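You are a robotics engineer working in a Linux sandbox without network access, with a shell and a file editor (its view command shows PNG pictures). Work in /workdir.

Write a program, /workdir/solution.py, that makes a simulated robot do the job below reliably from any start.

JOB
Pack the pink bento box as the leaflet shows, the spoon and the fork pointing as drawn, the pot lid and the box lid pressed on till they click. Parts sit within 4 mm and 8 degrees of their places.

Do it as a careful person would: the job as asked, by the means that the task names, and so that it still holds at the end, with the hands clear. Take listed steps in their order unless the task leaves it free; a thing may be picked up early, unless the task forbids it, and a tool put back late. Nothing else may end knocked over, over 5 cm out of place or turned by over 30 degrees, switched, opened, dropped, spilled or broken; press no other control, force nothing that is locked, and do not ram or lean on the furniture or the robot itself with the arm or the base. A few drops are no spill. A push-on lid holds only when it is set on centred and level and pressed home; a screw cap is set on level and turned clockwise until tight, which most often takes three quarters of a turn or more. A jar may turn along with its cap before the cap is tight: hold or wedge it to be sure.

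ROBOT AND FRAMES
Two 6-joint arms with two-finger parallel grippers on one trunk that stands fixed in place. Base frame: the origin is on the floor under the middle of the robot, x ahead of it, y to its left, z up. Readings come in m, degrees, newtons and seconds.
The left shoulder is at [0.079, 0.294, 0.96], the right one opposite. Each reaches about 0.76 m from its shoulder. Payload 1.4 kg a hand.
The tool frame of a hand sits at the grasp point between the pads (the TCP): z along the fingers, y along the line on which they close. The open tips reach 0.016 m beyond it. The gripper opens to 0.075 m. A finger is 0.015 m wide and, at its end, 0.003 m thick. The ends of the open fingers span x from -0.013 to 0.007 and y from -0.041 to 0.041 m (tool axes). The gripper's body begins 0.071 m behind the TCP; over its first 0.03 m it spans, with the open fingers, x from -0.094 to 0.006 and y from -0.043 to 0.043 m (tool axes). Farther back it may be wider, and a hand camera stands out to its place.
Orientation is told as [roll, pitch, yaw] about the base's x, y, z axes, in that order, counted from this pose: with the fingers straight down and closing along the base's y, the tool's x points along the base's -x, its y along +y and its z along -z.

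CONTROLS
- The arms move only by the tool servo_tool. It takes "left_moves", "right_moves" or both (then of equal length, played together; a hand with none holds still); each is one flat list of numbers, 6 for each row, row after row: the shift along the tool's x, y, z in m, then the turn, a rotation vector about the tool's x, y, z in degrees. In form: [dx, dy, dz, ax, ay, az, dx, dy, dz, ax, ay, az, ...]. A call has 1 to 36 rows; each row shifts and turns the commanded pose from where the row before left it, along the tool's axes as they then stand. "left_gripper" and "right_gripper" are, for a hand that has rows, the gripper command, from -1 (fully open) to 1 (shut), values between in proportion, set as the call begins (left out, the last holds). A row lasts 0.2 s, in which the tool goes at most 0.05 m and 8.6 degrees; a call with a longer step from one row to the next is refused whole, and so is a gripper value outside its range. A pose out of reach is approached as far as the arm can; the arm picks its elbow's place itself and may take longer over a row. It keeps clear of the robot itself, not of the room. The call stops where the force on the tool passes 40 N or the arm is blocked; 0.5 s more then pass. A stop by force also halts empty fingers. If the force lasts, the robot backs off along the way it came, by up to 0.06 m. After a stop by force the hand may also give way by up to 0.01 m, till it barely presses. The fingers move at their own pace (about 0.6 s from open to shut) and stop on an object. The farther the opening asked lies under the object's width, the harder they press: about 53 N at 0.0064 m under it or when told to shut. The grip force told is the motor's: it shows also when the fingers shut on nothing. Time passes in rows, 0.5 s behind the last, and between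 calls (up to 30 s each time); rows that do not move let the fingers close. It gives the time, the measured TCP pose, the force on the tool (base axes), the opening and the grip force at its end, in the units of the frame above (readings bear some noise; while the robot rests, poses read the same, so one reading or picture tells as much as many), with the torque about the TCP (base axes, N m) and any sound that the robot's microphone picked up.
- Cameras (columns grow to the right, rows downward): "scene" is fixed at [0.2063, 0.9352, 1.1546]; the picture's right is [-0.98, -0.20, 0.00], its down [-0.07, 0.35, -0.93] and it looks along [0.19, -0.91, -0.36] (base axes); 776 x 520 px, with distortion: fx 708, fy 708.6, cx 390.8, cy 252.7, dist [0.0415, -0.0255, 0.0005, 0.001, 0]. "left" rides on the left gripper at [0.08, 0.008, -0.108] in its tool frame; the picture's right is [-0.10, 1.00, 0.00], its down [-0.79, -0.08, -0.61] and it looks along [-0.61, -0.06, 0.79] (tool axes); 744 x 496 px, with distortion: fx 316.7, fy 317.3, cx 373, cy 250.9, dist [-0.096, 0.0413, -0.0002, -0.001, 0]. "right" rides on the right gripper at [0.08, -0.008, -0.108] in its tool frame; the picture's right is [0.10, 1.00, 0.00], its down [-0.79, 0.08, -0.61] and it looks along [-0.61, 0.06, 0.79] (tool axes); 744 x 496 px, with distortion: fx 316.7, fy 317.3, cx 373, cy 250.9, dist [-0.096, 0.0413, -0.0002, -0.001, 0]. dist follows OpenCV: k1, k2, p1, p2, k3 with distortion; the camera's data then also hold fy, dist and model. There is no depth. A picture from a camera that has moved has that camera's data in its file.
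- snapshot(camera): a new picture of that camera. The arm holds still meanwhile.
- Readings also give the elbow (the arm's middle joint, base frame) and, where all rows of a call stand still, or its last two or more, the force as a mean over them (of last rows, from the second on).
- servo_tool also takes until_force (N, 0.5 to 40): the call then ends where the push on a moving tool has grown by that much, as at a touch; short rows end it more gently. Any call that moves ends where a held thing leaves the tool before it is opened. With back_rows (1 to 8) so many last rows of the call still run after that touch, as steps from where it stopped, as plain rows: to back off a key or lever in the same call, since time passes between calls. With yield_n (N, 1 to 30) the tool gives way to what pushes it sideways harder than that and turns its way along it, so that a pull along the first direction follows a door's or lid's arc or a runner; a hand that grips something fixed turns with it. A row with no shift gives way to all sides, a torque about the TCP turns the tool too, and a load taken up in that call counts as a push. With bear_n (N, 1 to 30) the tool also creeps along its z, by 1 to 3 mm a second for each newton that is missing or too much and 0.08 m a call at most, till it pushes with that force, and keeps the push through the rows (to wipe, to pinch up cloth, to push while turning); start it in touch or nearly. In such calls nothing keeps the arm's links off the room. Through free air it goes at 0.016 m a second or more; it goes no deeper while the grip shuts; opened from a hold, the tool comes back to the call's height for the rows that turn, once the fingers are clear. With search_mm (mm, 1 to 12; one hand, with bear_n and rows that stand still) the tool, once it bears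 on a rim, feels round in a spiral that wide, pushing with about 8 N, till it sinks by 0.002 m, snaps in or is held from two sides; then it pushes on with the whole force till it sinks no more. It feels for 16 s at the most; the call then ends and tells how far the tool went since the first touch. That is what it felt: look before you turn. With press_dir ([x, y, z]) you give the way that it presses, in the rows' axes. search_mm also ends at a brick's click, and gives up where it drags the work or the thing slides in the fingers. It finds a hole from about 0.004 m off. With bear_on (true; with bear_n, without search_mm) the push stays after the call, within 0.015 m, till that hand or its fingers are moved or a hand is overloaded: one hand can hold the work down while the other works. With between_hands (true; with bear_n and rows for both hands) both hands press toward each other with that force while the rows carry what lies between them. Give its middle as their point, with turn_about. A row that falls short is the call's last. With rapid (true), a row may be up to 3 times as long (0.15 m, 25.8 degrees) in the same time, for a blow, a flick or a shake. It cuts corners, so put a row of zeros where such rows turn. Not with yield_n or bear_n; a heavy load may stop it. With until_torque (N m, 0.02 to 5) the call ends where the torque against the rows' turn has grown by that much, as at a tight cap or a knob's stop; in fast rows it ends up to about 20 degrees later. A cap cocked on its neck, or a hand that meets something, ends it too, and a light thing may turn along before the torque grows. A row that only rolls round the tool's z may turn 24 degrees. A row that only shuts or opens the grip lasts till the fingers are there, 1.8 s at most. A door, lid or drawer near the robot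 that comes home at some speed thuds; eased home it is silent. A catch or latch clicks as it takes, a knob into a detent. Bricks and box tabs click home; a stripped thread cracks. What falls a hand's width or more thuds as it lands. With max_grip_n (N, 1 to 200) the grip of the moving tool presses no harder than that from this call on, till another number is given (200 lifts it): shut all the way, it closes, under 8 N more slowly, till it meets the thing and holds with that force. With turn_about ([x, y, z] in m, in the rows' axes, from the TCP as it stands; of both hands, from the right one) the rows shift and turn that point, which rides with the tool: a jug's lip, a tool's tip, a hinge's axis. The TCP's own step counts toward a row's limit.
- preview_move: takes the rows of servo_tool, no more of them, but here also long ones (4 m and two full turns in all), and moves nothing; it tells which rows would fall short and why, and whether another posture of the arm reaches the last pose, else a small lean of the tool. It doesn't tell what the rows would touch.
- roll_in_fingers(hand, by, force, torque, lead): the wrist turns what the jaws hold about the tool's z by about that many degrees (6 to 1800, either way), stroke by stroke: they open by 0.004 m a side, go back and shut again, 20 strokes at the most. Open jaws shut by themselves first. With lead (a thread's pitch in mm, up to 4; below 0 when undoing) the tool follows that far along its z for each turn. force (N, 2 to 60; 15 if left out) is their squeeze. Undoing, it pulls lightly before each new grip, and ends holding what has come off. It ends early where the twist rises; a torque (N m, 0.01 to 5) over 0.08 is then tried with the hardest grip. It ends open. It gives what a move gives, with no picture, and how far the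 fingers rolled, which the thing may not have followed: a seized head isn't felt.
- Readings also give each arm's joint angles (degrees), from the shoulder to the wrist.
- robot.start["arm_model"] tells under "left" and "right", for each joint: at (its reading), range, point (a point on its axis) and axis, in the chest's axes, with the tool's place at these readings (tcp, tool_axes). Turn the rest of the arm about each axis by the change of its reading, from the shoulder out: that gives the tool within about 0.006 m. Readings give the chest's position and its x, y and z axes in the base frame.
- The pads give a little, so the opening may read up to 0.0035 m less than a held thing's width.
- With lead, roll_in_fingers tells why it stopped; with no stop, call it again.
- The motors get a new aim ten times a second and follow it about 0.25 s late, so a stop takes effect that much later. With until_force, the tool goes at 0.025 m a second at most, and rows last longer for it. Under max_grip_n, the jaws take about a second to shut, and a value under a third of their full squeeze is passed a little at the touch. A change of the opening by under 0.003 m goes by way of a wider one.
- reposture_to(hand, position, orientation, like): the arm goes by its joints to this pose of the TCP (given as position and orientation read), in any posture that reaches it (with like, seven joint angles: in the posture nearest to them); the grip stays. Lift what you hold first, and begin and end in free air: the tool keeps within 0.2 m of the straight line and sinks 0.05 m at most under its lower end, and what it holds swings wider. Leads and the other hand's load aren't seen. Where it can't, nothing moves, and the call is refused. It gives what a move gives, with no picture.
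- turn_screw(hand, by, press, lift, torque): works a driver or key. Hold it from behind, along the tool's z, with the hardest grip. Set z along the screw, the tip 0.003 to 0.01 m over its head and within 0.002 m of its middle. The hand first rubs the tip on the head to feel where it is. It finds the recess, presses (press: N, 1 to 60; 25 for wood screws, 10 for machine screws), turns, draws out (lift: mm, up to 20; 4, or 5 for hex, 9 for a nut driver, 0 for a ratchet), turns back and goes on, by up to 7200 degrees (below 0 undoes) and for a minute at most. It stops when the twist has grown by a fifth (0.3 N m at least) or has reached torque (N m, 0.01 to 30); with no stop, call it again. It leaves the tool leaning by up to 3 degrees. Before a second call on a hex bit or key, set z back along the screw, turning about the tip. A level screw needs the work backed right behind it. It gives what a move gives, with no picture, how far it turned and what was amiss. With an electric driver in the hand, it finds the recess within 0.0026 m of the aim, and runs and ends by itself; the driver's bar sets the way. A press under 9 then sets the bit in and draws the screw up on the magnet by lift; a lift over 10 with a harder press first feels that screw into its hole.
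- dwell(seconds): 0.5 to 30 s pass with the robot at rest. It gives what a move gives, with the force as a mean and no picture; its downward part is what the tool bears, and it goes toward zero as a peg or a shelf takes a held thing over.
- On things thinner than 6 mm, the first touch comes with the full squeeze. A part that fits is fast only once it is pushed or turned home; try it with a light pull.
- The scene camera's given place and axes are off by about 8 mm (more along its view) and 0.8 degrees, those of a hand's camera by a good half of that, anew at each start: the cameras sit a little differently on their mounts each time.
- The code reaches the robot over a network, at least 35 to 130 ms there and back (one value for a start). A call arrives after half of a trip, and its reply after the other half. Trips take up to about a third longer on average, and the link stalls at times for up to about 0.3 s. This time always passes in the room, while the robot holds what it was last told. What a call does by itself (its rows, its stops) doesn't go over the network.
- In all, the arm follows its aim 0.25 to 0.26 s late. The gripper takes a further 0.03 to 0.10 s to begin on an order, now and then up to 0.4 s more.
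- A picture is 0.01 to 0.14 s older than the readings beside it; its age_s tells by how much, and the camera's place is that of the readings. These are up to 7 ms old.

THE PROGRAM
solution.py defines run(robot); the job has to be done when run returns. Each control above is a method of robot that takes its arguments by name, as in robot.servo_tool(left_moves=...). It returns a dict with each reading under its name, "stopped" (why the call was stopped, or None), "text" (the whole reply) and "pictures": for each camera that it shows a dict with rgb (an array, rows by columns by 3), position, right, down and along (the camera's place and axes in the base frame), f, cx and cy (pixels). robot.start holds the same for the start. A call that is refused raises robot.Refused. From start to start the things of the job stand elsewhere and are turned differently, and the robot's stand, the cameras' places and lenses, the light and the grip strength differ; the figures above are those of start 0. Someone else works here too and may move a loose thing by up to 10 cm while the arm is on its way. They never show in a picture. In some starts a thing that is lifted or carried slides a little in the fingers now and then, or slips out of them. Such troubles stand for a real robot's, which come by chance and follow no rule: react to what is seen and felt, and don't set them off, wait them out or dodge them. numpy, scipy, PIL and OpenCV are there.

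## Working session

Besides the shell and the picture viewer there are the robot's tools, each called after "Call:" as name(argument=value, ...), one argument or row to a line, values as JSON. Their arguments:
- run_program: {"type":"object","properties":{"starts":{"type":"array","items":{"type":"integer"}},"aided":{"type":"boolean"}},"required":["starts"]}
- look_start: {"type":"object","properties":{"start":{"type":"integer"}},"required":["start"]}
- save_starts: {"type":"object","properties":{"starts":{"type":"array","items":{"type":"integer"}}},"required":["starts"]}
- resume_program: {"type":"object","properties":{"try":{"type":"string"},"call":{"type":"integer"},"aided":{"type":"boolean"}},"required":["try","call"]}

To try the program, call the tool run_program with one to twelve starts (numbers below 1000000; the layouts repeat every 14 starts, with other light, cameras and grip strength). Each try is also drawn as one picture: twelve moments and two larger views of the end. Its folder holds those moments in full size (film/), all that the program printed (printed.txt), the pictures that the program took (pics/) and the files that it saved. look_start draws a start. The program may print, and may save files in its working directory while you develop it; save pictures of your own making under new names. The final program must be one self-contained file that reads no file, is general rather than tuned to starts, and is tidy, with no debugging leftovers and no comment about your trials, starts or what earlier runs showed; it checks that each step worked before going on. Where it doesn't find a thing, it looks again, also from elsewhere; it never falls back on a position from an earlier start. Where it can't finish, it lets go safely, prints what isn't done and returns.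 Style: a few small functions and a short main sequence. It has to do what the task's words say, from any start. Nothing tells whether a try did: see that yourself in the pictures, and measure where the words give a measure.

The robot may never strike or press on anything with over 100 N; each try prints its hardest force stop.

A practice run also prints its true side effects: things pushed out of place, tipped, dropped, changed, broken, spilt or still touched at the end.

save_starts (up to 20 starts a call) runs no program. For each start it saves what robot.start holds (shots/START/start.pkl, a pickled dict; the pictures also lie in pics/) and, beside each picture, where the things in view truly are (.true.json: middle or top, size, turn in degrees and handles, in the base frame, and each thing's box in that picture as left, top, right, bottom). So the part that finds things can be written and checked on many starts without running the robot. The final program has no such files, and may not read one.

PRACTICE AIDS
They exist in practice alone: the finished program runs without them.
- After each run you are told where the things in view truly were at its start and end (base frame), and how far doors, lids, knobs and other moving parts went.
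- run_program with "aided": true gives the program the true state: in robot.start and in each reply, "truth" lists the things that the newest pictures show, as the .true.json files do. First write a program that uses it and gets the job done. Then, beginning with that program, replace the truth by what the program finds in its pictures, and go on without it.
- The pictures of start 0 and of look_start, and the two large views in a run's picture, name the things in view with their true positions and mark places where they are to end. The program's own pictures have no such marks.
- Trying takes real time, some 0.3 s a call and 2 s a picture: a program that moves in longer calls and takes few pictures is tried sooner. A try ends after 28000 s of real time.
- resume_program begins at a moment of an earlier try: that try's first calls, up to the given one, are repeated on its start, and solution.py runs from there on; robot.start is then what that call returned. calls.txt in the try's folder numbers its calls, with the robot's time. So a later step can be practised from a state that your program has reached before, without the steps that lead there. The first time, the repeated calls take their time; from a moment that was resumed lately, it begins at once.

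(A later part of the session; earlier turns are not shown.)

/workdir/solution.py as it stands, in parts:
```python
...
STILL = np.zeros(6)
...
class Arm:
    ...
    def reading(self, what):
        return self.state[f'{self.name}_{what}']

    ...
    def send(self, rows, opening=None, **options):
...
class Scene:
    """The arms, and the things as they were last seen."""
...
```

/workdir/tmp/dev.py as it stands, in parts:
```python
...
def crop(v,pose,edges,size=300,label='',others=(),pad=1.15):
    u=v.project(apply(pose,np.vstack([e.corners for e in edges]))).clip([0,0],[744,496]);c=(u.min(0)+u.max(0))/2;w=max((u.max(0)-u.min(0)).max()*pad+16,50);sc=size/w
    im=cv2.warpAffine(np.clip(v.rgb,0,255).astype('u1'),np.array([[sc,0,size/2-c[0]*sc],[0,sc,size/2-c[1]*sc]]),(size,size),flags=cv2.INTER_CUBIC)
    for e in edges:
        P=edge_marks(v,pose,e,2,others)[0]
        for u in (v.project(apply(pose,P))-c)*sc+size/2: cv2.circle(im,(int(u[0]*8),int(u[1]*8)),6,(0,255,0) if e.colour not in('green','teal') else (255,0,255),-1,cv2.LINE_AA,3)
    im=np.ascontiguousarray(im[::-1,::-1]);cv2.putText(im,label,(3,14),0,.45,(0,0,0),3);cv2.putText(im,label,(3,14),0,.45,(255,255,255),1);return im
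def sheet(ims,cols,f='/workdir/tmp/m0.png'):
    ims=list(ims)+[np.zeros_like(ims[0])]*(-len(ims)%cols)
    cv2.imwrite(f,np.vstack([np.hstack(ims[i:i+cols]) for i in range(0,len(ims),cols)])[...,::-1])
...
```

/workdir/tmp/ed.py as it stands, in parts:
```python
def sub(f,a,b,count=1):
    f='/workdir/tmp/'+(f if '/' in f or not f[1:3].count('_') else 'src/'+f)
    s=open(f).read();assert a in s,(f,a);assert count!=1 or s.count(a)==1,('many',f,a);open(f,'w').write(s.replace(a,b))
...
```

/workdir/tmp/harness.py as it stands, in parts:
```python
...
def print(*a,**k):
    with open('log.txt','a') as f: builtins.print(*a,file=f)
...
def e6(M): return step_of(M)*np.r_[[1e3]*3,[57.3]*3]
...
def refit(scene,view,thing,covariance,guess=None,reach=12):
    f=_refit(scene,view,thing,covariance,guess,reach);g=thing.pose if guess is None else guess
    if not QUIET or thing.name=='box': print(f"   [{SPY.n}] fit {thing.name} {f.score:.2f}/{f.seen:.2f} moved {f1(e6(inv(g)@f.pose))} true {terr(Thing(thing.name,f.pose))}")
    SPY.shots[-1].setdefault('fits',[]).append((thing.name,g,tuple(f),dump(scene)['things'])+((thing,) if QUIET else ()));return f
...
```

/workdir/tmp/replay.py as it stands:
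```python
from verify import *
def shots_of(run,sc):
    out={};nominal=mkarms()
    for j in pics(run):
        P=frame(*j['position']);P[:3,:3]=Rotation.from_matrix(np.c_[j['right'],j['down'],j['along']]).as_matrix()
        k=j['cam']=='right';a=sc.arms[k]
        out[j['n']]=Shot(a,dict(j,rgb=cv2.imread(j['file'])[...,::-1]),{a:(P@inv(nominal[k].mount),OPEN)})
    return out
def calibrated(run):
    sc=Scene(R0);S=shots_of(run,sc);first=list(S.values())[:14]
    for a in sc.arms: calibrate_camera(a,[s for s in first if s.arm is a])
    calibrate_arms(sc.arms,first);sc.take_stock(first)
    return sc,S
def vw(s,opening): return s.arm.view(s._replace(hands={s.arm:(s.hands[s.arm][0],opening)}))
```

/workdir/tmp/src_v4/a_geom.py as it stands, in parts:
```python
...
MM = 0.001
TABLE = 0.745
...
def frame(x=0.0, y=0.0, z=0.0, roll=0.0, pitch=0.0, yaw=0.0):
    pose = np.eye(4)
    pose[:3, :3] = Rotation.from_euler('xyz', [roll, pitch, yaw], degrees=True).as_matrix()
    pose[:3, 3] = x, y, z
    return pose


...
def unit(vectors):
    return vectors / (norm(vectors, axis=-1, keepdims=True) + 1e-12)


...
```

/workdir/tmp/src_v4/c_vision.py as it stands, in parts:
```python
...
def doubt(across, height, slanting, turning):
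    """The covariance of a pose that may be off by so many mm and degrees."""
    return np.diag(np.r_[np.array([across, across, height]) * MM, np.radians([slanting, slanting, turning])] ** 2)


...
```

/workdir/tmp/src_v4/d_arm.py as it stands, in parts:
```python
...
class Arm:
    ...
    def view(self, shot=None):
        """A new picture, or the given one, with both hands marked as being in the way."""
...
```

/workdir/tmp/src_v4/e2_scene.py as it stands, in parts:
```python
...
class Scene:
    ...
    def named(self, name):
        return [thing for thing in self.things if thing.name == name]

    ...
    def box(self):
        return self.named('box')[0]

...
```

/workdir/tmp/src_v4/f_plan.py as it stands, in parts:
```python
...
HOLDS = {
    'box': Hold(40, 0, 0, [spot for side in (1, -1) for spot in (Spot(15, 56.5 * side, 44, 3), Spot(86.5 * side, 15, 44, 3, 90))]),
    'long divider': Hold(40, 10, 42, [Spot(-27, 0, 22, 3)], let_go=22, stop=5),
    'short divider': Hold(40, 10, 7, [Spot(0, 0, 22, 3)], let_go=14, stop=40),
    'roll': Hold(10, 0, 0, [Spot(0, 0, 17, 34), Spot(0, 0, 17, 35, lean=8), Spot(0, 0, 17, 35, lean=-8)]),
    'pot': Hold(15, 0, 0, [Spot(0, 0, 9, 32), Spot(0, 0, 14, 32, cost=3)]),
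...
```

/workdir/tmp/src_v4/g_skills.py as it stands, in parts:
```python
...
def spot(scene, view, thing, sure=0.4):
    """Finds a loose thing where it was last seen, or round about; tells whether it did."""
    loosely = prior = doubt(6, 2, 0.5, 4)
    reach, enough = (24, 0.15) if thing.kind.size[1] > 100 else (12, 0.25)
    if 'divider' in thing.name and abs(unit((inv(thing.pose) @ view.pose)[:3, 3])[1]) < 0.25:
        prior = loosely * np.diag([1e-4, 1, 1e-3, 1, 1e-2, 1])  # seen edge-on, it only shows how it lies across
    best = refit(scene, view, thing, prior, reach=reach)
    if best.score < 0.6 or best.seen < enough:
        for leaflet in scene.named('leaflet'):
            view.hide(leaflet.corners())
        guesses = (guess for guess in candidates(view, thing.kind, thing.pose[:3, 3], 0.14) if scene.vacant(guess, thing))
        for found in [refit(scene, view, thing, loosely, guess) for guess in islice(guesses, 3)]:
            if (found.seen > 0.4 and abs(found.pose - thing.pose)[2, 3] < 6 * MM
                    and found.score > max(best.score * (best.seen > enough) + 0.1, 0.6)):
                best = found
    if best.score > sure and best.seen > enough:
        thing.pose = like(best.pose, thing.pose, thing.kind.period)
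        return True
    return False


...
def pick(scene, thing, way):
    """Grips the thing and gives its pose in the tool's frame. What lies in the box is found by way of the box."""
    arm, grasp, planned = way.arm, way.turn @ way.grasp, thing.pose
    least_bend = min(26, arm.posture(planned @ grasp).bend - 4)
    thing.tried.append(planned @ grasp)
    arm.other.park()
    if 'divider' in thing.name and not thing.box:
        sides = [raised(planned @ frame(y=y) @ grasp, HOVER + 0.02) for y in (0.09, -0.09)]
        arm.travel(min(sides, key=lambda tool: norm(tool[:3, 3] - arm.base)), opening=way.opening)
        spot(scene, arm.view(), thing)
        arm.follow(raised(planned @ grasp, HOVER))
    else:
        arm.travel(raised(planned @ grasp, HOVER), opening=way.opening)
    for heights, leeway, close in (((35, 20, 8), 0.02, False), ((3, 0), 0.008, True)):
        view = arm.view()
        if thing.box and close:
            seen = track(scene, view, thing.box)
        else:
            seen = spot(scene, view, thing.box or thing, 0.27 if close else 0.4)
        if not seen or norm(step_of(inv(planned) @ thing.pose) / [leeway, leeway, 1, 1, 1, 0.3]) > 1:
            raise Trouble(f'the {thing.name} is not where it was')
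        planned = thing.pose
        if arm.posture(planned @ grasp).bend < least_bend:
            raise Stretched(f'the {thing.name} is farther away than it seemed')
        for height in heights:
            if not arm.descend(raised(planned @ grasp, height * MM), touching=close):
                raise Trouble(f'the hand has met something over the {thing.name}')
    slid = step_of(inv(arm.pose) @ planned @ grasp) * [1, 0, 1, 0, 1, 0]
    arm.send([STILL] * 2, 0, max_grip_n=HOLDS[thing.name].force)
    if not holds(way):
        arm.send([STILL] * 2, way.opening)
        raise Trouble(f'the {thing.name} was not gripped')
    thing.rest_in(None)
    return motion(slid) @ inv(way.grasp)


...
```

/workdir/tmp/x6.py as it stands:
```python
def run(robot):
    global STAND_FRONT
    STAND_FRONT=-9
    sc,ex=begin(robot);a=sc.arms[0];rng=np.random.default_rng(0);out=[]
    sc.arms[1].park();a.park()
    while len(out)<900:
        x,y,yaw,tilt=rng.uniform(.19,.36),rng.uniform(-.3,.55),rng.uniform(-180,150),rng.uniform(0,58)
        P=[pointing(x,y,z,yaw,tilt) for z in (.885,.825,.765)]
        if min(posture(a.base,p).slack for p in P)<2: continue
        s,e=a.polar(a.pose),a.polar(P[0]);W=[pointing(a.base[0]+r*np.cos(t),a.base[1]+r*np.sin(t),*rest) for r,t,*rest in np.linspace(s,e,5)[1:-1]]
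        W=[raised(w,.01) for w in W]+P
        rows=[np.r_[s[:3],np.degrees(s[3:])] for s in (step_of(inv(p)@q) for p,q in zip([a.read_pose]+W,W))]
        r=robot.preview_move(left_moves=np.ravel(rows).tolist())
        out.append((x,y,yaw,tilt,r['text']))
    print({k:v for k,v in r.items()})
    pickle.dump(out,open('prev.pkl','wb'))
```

View /workdir/tmp/m0.png

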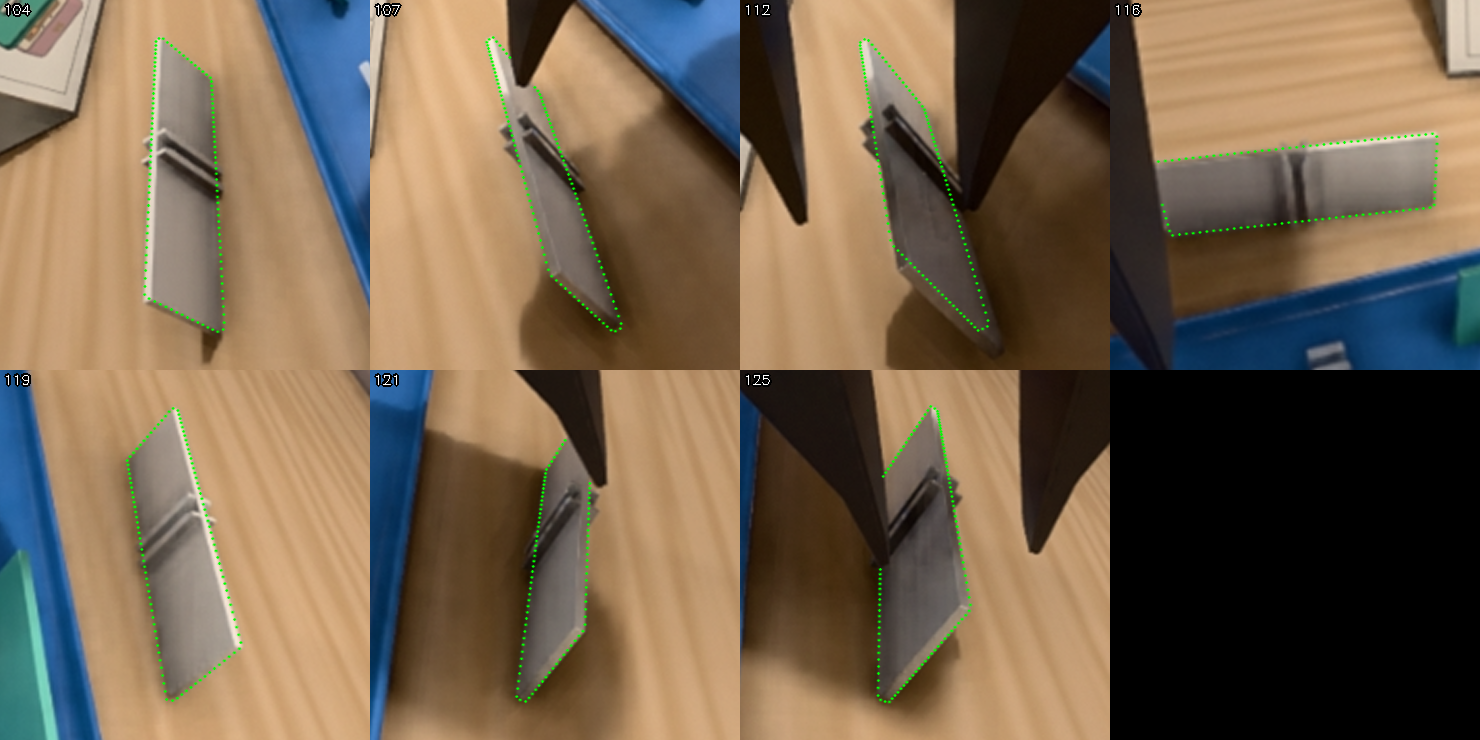

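```bash
cd /workdir/tmp; cat > x21.py <<'E'


def run(robot):
    scene = Scene(robot)
    arm = scene.arms[0]
    def tell():
        r = robot.snapshot(camera='left')
        t = [t for t in r['truth'] if 'long' in t['name']]
        print(arm.reading('position'), arm.reading('orientation'), arm.opening, [(x['centre'], x['yaw'], x['tilt']) for x in t])
    tell()
    for opening in (0.028, 0.021, 0.014, 0.007, 0):
        arm.send([STILL] * 2, opening, max_grip_n=40)
        tell()
E
cat src/[a-h]*_*.py x21.py > ../solution.py
```

```text
(no output)
```

Call:
resume_program(
  try="058_start115",
  call=105,
  aided=true,
)

```text
start 115: the program ran to its end; ended at 204 s after 11 calls; force stops 0; side effects: bento long is still touched; picture: runs/059_start115/film.png
truly, at the start (base frame, m): pink bento box middle [0.501, -0.09, 0.774], turned 147.0 degrees; long white divider middle [0.669, 0.192, 0.763], turned -99.0 degrees; short teal divider middle [0.586, 0.117, 0.767], turned -90.0 degrees; rice roll middle [0.506, 0.292, 0.763], turned -135.0 degrees; rice roll middle [0.568, 0.394, 0.759], turned 82.0 degrees; rice roll middle [0.506, 0.161, 0.763], turned 174.0 degrees; rice roll middle [0.322, 0.362, 0.759], turned 5.0 degrees; yellow fluted cup middle [0.534, 0.088, 0.76], turned -55.0 degrees; cherry tomato middle [0.341, -0.141, 0.757], turned 115.0 degrees; white sauce pot middle [0.495, 0.371, 0.755], turned -154.0 degrees; cream cutlery deck middle [0.398, -0.317, 0.757], turned -90.0 degrees; blue baby spoon middle [0.398, -0.443, 0.755], turned -180.0 degrees; orange baby fork middle [0.634, -0.481, 0.751], turned -159.0 degrees; green pot lid middle [0.405, 0.364, 0.753], turned -154.0 degrees; teal bento lid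 middle [0.544, -0.317, 0.762], turned -90.0 degrees; blue tray middle [0.471, 0.185, 0.752], turned -90.0 degrees
truly, at the end (base frame, m): pink bento box middle [0.413, -0.054, 0.774], turned -180.0 degrees; long white divider middle [0.678, 0.192, 0.765], turned -96.0 degrees; short teal divider middle [0.586, 0.117, 0.767], turned -90.0 degrees; rice roll middle [0.506, 0.292, 0.763], turned -135.0 degrees; rice roll middle [0.568, 0.394, 0.759], turned 82.0 degrees; rice roll middle [0.506, 0.161, 0.763], turned 174.0 degrees; rice roll middle [0.322, 0.362, 0.759], turned 5.0 degrees; yellow fluted cup middle [0.534, 0.088, 0.76], turned -55.0 degrees; cherry tomato middle [0.419, 0.249, 0.761], turned -145.0 degrees; white sauce pot middle [0.495, 0.371, 0.755], turned -154.0 degrees; cream cutlery deck middle [0.398, -0.317, 0.757], turned -90.0 degrees; blue baby spoon middle [0.398, -0.443, 0.755], turned -180.0 degrees; orange baby fork middle [0.634, -0.481, 0.751], turned -159.0 degrees; green pot lid middle [0.405, 0.364, 0.753], turned -154.0 degrees; teal bento lid middle [0.544, -0.317, 0.762], turned -90.0 degrees; blue tray middle [0.471, 0.185, 0.752], turned -90.0 degrees
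[0.6633, 0.1611, 0.775] [-34.5, -17.1, 93.6] 0.0348 [([0.669, 0.192, 0.763], -99.0, 0)]
[0.6635, 0.161, 0.7748] [-34.6, -17.3, 93.6] 0.0279 [([0.669, 0.192, 0.763], -99.0, 0)]
[0.6637, 0.1621, 0.7751] [-34.6, -17.3, 93.7] 0.0205 [([0.669, 0.192, 0.763], -99.0, 0)]
[0.6643, 0.1621, 0.7754] [-34.8, -17.2, 93.8] 0.0137 [([0.669, 0.191, 0.763], -99.0, 2)]
[0.6655, 0.1616, 0.7761] [-35.2, -17.2, 93.9] 0.0073 [([0.674, 0.191, 0.763], -96.0, 14)]
[0.6649, 0.1619, 0.7747] [-35.0, -17.2, 94.0] 0.0021 [([0.678, 0.192, 0.765], -96.0, 37)]
```

```bash
cd /workdir/tmp; cat > x21.py <<'E'


def run(robot):
    scene = Scene(robot)
    arm = scene.arms[0]
    def tell():
        r = robot.snapshot(camera='left')
        t = [t for t in r['truth'] if 'long' in t['name']]
        print(r['time'], arm.reading('position'), arm.reading('orientation'), arm.opening, [(x['centre'], x['yaw'], x['tilt']) for x in t])
    arm.send([STILL] * 2, 0, max_grip_n=40)
    tell()
    print(arm.state['text'][-300:])
    arm.send([STILL] * 2)
    tell()
E
cat src/[a-h]*_*.py x21.py > ../solution.py
```

```text
(no output)
```

Call:
resume_program(
  try="058_start115",
  call=105,
  aided=true,
)

```text
start 115: the program crashed; ended at 199 s after 2 calls; force stops 0; side effects: none; picture: runs/060_start115/film.png
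truly, at the start (base frame, m): pink bento box middle [0.501, -0.09, 0.774], turned 147.0 degrees; long white divider middle [0.669, 0.192, 0.763], turned -99.0 degrees; short teal divider middle [0.586, 0.117, 0.767], turned -90.0 degrees; rice roll middle [0.506, 0.292, 0.763], turned -135.0 degrees; rice roll middle [0.568, 0.394, 0.759], turned 82.0 degrees; rice roll middle [0.506, 0.161, 0.763], turned 174.0 degrees; rice roll middle [0.322, 0.362, 0.759], turned 5.0 degrees; yellow fluted cup middle [0.534, 0.088, 0.76], turned -55.0 degrees; cherry tomato middle [0.341, -0.141, 0.757], turned 115.0 degrees; white sauce pot middle [0.495, 0.371, 0.755], turned -154.0 degrees; cream cutlery deck middle [0.398, -0.317, 0.757], turned -90.0 degrees; blue baby spoon middle [0.398, -0.443, 0.755], turned -180.0 degrees; orange baby fork middle [0.634, -0.481, 0.751], turned -159.0 degrees; green pot lid middle [0.405, 0.364, 0.753], turned -154.0 degrees; teal bento lid middle [0.544, -0.317, 0.762], turned -90.0 degrees; blue tray middle [0.471, 0.185, 0.752], turned -90.0 degrees
truly, at the end (base frame, m): pink bento box middle [0.413, -0.054, 0.774], turned -180.0 degrees; long white divider middle [0.685, 0.189, 0.751], turned -76.0 degrees; short teal divider middle [0.586, 0.117, 0.767], turned -90.0 degrees; rice roll middle [0.506, 0.292, 0.763], turned -135.0 degrees; rice roll middle [0.568, 0.394, 0.759], turned 82.0 degrees; rice roll middle [0.506, 0.161, 0.763], turned 174.0 degrees; rice roll middle [0.322, 0.362, 0.759], turned 5.0 degrees; yellow fluted cup middle [0.534, 0.088, 0.76], turned -55.0 degrees; cherry tomato middle [0.419, 0.249, 0.761], turned -145.0 degrees; white sauce pot middle [0.495, 0.371, 0.755], turned -154.0 degrees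; cream cutlery deck middle [0.398, -0.317, 0.757], turned -90.0 degrees; blue baby spoon middle [0.398, -0.443, 0.755], turned -180.0 degrees; orange baby fork middle [0.634, -0.481, 0.751], turned -159.0 degrees; green pot lid middle [0.405, 0.364, 0.753], turned -154.0 degrees; teal bento lid middle [0.544, -0.317, 0.762], turned -90.0 degrees; blue tray middle [0.471, 0.185, 0.752], turned -90.0 degrees
Traceback (most recent call last):
  File "solution.py", line 1557, in run
    tell()
    ~~~~^^
  File "solution.py", line 1555, in tell
    print(r['time'], arm.reading('position'), arm.reading('orientation'), arm.opening, [(x['centre'], x['yaw'], x['tilt']) for x in t])
          ~^^^^^^^^
KeyError: 'time'
```

```bash
cd /workdir/tmp; cat > x21.py <<'E'


def run(robot):
    scene = Scene(robot)
    arm = scene.arms[0]
    def tell():
        r = robot.snapshot(camera='left')
        t = [t for t in r['truth'] if 'long' in t['name']]
        print(arm.reading('position'), arm.reading('orientation'), arm.opening, [(x['centre'], x['yaw'], x['tilt']) for x in t])
    arm.send([np.r_[0, 0, 0.007, 0, 0, 0], STILL])
    tell()
    arm.send([STILL] * 2, 0, max_grip_n=40)
    tell()
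E
cat src/[a-h]*_*.py x21.py > ../solution.py; python - <<'E'
from dev import *
fs=sorted(glob.glob('/workdir/runs/059_start115/pics/*left.png'))[-6:]
sheet([cv2.resize(cv2.imread(f)[::-1,::-1,::-1][170:400,260:490],None,fx=2,fy=2,interpolation=cv2.INTER_CUBIC) for f in fs],3)
E
```

```text
(no output)
```

Call:
resume_program(
  try="058_start115",
  call=105,
  aided=true,
)

```text
start 115: the program ran to its end; ended at 201 s after 4 calls; force stops 0; side effects: bento long is still touched; picture: runs/061_start115/film.png
truly, at the start (base frame, m): pink bento box middle [0.501, -0.09, 0.774], turned 147.0 degrees; long white divider middle [0.669, 0.192, 0.763], turned -99.0 degrees; short teal divider middle [0.586, 0.117, 0.767], turned -90.0 degrees; rice roll middle [0.506, 0.292, 0.763], turned -135.0 degrees; rice roll middle [0.568, 0.394, 0.759], turned 82.0 degrees; rice roll middle [0.506, 0.161, 0.763], turned 174.0 degrees; rice roll middle [0.322, 0.362, 0.759], turned 5.0 degrees; yellow fluted cup middle [0.534, 0.088, 0.76], turned -55.0 degrees; cherry tomato middle [0.341, -0.141, 0.757], turned 115.0 degrees; white sauce pot middle [0.495, 0.371, 0.755], turned -154.0 degrees; cream cutlery deck middle [0.398, -0.317, 0.757], turned -90.0 degrees; blue baby spoon middle [0.398, -0.443, 0.755], turned -180.0 degrees; orange baby fork middle [0.634, -0.481, 0.751], turned -159.0 degrees; green pot lid middle [0.405, 0.364, 0.753], turned -154.0 degrees; teal bento lid middle [0.544, -0.317, 0.762], turned -90.0 degrees; blue tray middle [0.471, 0.185, 0.752], turned -90.0 degrees
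truly, at the end (base frame, m): pink bento box middle [0.413, -0.054, 0.774], turned -180.0 degrees; long white divider middle [0.68, 0.191, 0.764], turned -97.0 degrees; short teal divider middle [0.586, 0.117, 0.767], turned -90.0 degrees; rice roll middle [0.506, 0.292, 0.763], turned -135.0 degrees; rice roll middle [0.568, 0.394, 0.759], turned 82.0 degrees; rice roll middle [0.506, 0.161, 0.763], turned 174.0 degrees; rice roll middle [0.322, 0.362, 0.759], turned 5.0 degrees; yellow fluted cup middle [0.534, 0.088, 0.76], turned -55.0 degrees; cherry tomato middle [0.419, 0.249, 0.761], turned -145.0 degrees; white sauce pot middle [0.495, 0.371, 0.755], turned -154.0 degrees; cream cutlery deck middle [0.398, -0.317, 0.757], turned -90.0 degrees; blue baby spoon middle [0.398, -0.443, 0.755], turned -180.0 degrees; orange baby fork middle [0.634, -0.481, 0.751], turned -159.0 degrees; green pot lid middle [0.405, 0.364, 0.753], turned -154.0 degrees; teal bento lid middle [0.544, -0.317, 0.762], turned -90.0 degrees; blue tray middle [0.471, 0.185, 0.752], turned -90.0 degrees
[0.666, 0.162, 0.7681] [-34.4, -17.2, 93.7] 0.0348 [([0.669, 0.192, 0.763], -99.0, 0)]
[0.6692, 0.1615, 0.7703] [-35.3, -17.2, 93.8] 0.0018 [([0.68, 0.191, 0.764], -97.0, 37)]
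```

View /workdir/tmp/m0.png

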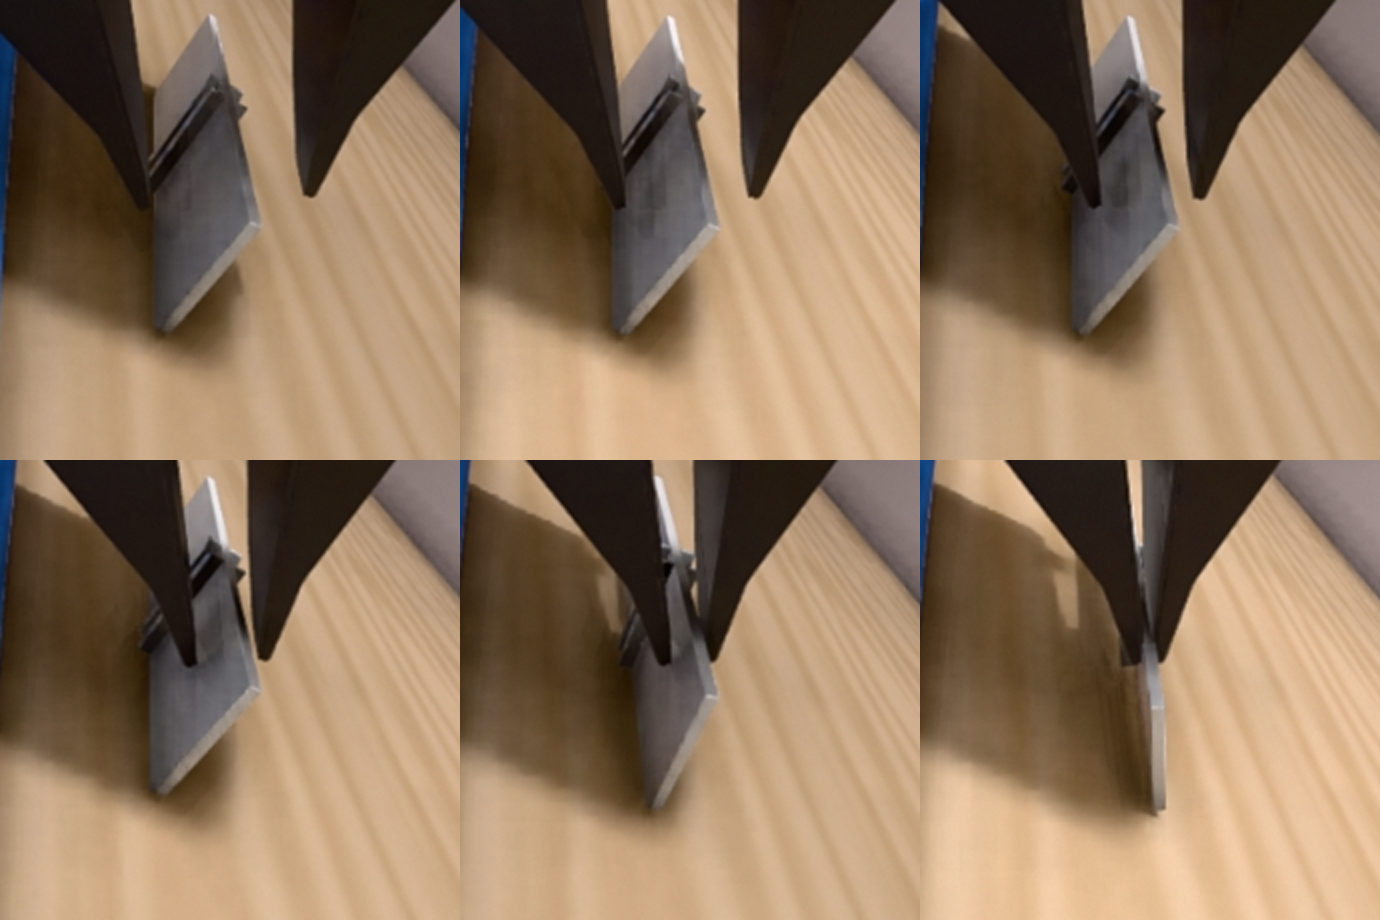

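```bash
cd /workdir/tmp; export OMP_NUM_THREADS=1 OPENBLAS_NUM_THREADS=1; cat > q62.py <<'E'
from replay import *
sc,S=calibrated('058_start115');t=sc.named('long divider')[0];ims=[]
sc.box.pose=frame(.413,-.054,TABLE,yaw=180)
for n in (104,107): spot(sc,vw(S[n],.035),t)
v=vw(S[112],.035);L=doubt(6,2,.5,4)
for name,p in (('edge',L*np.diag([1e-4,1,1e-3,1,1e-2,1])),('loose',L),('mid',doubt(2,2,.5,2))):
    for reach in (12,6):
        f=refit(sc,v,t,p,reach=reach);print(name,reach,round(f.score,2),e6(inv(t.pose)@f.pose))
    ims.append(crop(v,f.pose,t.kind.edges,370,name))
a=crop(v,t.pose,t.kind.edges,370,'prior');ims.append(a)
sheet(ims,4)
E
python q62.py; cat x5.py | head -60; sed -n 50,120p harness.py
```

```text
edge 12 0.52 [-0.01  1.1   0.01  0.11 -0.    1.19]
edge 6 0.52 [-0.01  1.1   0.01  0.11 -0.    1.19]
loose 12 0.67 [-11.46  -2.22  -4.07  -0.52   0.14  -0.04]
loose 6 0.67 [-7.36 -0.85 -2.34  0.02 -0.22  0.43]
mid 12 0.67 [-4.3  -0.   -0.77 -0.01 -0.7   0.72]
mid 6 0.66 [-4.25  0.02 -0.8   0.06 -0.68  0.69]
LAST=14
    return f"{f1(e6(inv(like(tpose(t),th.pose,th.kind.period))@th.pose))} tilt {t['tilt']}"
def cp(tag,**extra):
    d=dump(SPY.scene);d['extra']=extra;d['n']=SPY.last;pickle.dump(d,open(f'cp_{SPY.last}.pkl','wb'));print(f'== {tag} call {SPY.last} t={d["read"]["time"]:.0f} cpu={time.process_time():.0f}')
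def begin(robot):
    global SPY
    cv2.setNumThreads(1)
    SPY=Spy(robot);sc=SPY.scene=Scene(SPY)
    if robot.start['time']>0:
        for f in sorted(glob.glob('/workdir/runs/*/cp_*.pkl'),reverse=True)[:3000]:
            d=pickle.load(open(f,'rb'))
            if abs(d['read']['time']-robot.start['time'])<3 and all(norm(np.array(d['read'][k])-robot.start[k])<.002 for k in('left_position','right_position')):
                restore(sc,d);SPY.n=SPY.last=d['n'];print('resumed',f,d['read']['time'],robot.start['time']);return sc,d['extra']
        raise SystemExit('no checkpoint')
    return sc,None
_refit,_fit,_plan,_pick=refit,fit,plan,pick
LASTFITS=[]
def fit(view,edges,guess,*a):
    f=_fit(view,edges,guess,*a);LASTFITS.append((guess,f));return f
def refit(scene,view,thing,covariance,guess=None,reach=12):
    f=_refit(scene,view,thing,covariance,guess,reach);g=thing.pose if guess is None else guess
    if not QUIET or thing.name=='box': print(f"   [{SPY.n}] fit {thing.name} {f.score:.2f}/{f.seen:.2f} moved {f1(e6(inv(g)@f.pose))} true {terr(Thing(thing.name,f.pose))}")
    SPY.shots[-1].setdefault('fits',[]).append((thing.name,g,tuple(f),dump(scene)['things'])+((thing,) if QUIET else ()));return f
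def plan(scene,thing,goal,purpose):
    m,stop=_plan(scene,thing,goal,purpose);g=goal if stop is None else stop
    if m.cost<np.inf:
        a=m.pick.arm;A,B=thing.pose@m.pick.turn@m.pick.grasp,g@m.place.turn@m.place.grasp
        print(f"  plan {thing.name} {a.name} {m.pick.cost:.1f} {p6(A).round()} b{a.posture(A).bend:.0f} -> {m.place.cost:.1f} {p6(B).round()} b{a.posture(B).bend:.0f}",'STOP' if stop is not None else '')
    return m,stop
def pick(scene,thing,way):
    h=_pick(scene,thing,way);print(f"   [{SPY.n}] gripped w {way.arm.opening*1e3:.1f} slid {f1(e6(h@way.grasp))}");return h
def sc_(c,tag): a=c.arm;print(f"   [{SPY.n}] {tag} off {f1(c.offset)} F {f1(a.reading('contact_force'))} w {a.opening*1e3:.1f}")
_go,_look,_release=Carry.go,Carry.look,Carry.release
def go(c,touching=False,push=0,**o): r=_go(c,touching,push,**o);sc_(c,'go'+'T'*touching+(f' P{push}' if push else '')+' '+' '.join(f'{k[0] if k!="yaw" else k}{v:.1f}' for k,v in o.items()));return r
def look(c,*a,**k):
    h=c.held;LASTFITS.clear()
    try: return _look(c,*a,**k)
    finally:
        (g,f),(_,s),(_,s2)=LASTFITS[:1]*3 if 'divider' in c.thing.name else LASTFITS[:3]
        SPY.shots[-1].setdefault('fits',[]).insert(0,(c.thing.name,c.thing.pose,(c.thing.pose,f.score,f.seen,None),dump(c.scene)['things']));SPY.shots[-1]['carry']=dict(name=c.thing.name,guess=g,held0=h,held=c.held,gripped=c.gripped,place=c.place.copy(),box=c.box and c.box.pose,offset=c.offset)
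        sc_(c,f'look {f.score:.2f},{s.score:.2f},{s2.score:.2f}/{f.seen:.2f} {f1(e6(c.held@inv(h)))}{" SLID" if c.held is c.gripped and c.held is not h else ""} true '+(rel(c.thing.name,c.thing.pose,c.place) if c.box else terr(c.thing)))
def release(c):
    if c.box and c.thing.name in WATCH: c.arm.shoot();sc_(c,'before release true '+rel(c.thing.name,c.goal,c.place))
    _release(c)
WATCH=['roll','pot','cup','tomato']
Carry.go,Carry.look,Carry.release=go,look,release
_inspect,_shift=inspect,shift
def inspect(sc,arm,packed):
    global QUIET
    QUIET=True;m=_inspect(sc,arm,packed);QUIET=False;F={id(x[4]):x for x in SPY.shots[-1].get('fits',[])};SPY.shots[-1]['packed']=[(sc.things.index(t),p) for t,p in packed.items()]
    out=[]
    for t,p in packed.items():
        if id(t) in F and (t is list(packed)[-1] or t.name in LOOSE and F[id(t)][2][2]>.4):
            out.append(f"{t.name} {F[id(t)][2][1]:.2f}/{F[id(t)][2][2]:.2f} {f1(m[t]*1e3) if t in m else '-'}={rel(t.name,sc.box.pose@p,p).split(' yaw')[0]}")
    SPY.shots[-1]['fits']=[x[:4] for x in SPY.shots[-1].get('fits',[])]
    print(f'   [{SPY.n}] INSPECT {arm.name[0]}','; '.join(out));return m
def shift(sc,th,miss): print('  SHIFT',th.name,f1(miss*1e3));_shift(sc,th,miss)
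QUIET=False
def run(robot):
    sc,ex=begin(robot)
    try:
        if ex is None:
            survey(sc);compare(sc,[t for s in SPY.shots for t in s['truth'] or []]);ex=dict(i=-1,packed=[]);cp('surveyed',**ex)
        if ex['i']<0: station_box(sc)
        packed=sc.packed={sc.things[k]:place_of(STEPS[j]) for j,k in enumerate(ex['packed'])}
        for t in packed: t.rest_in(sc.box)
        for i in range(max(ex['i'],0),LAST+1):
            cp(f'step {i} {STEPS[i].name if i<14 else ""}',i=i,packed=[sc.things.index(t) for t in packed])
            if i==LAST: break
            pack(sc,STEPS[i]);th=list(packed)[-1];print('  END',th.name,rel(th.name,th.pose,place_of(STEPS[i])))
            if i==9: print('  ALL',' '.join(rel(t.name,sc.box.pose@p,p).split(' yaw')[0] for t,p in packed.items()))
    except Exception: print('FAIL',traceback.format_exc()[-700:])
```

View /workdir/tmp/m0.png

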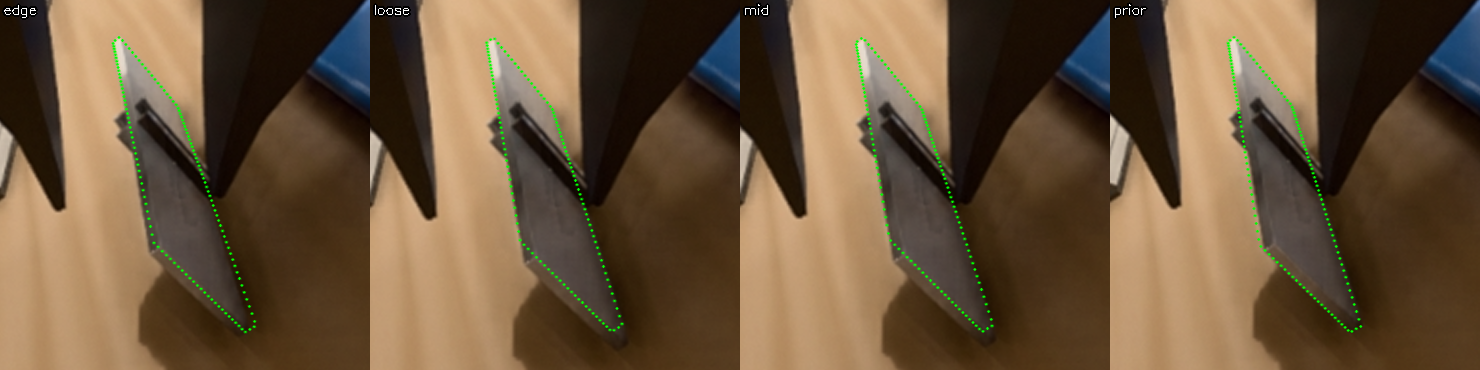

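```bash
cd /workdir/tmp; export OMP_NUM_THREADS=1 OPENBLAS_NUM_THREADS=1; cat > e62.py <<'E'
from ed import sub
sub('src/g_skills.py',"""    loosely = prior = doubt(6, 2, 0.5, 4)
    reach, enough = (24, 0.15) if thing.kind.size[1] > 100 else (12, 0.25)
    if 'divider' in thing.name and abs(unit((inv(thing.pose) @ view.pose)[:3, 3])[1]) < 0.25:
        prior = loosely * np.diag([1e-4, 1, 1e-3, 1, 1e-2, 1])  # seen edge-on, it only shows how it lies across
    best = refit(scene, view, thing, prior, reach=reach)
    if best.score < 0.6 or best.seen < enough:
""","""    loosely = doubt(6, 2, 0.5, 4)
    prior, good = loosely, 0.6
    reach, enough = (24, 0.15) if thing.kind.size[1] > 100 else (12, 0.25)
    if 'divider' in thing.name and abs(unit((inv(thing.pose) @ view.pose)[:3, 3])[1]) < 0.25:
        prior, good = loosely * np.diag([1e-4, 1, 1e-3, 1, 1e-2, 1]), 0.42  # seen edge-on, it only shows how it lies across
    best = refit(scene, view, thing, prior, reach=reach)
    if best.score < good or best.seen < enough:
""")
sub('src/g_skills.py',"""    thing.tried.append(planned @ grasp)
""","""    sink = thing.kind.size[2] * (1 - way.turn[2, 2])  # the mm by which its top sinks as the fingers tip it
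    thing.tried.append(planned @ grasp)
""")
sub('src/g_skills.py',"(((35, 20, 8), 0.02, False), ((3, 0), 0.008, True))","(((35, 20, 8), 0.02, False), ((3 - sink, -sink), 0.008, True))")
sub('src/g_skills.py',"""    arm.send([STILL] * 2, 0, max_grip_n=HOLDS[thing.name].force)
""","""    for wider in (11, 4) * int(sink > 2):  # a quick grip would flick it out
        arm.send([STILL] * 2, way.width + wider * MM)
    arm.send([STILL] * 2, 0, max_grip_n=HOLDS[thing.name].force)
""")
E
python e62.py; echo "LAST=1" > x6.py; python build.py x6.py; tail -8 harness.py
```

```text
1676 lines
            cp(f'step {i} {STEPS[i].name if i<14 else ""}',i=i,packed=[sc.things.index(t) for t in packed])
            if i==LAST: break
            pack(sc,STEPS[i]);th=list(packed)[-1];print('  END',th.name,rel(th.name,th.pose,place_of(STEPS[i])))
            if i==9: print('  ALL',' '.join(rel(t.name,sc.box.pose@p,p).split(' yaw')[0] for t,p in packed.items()))
    except Exception: print('FAIL',traceback.format_exc()[-700:])
    finally:
        for a in sc.arms: a.park()
        finish(SPY)
```

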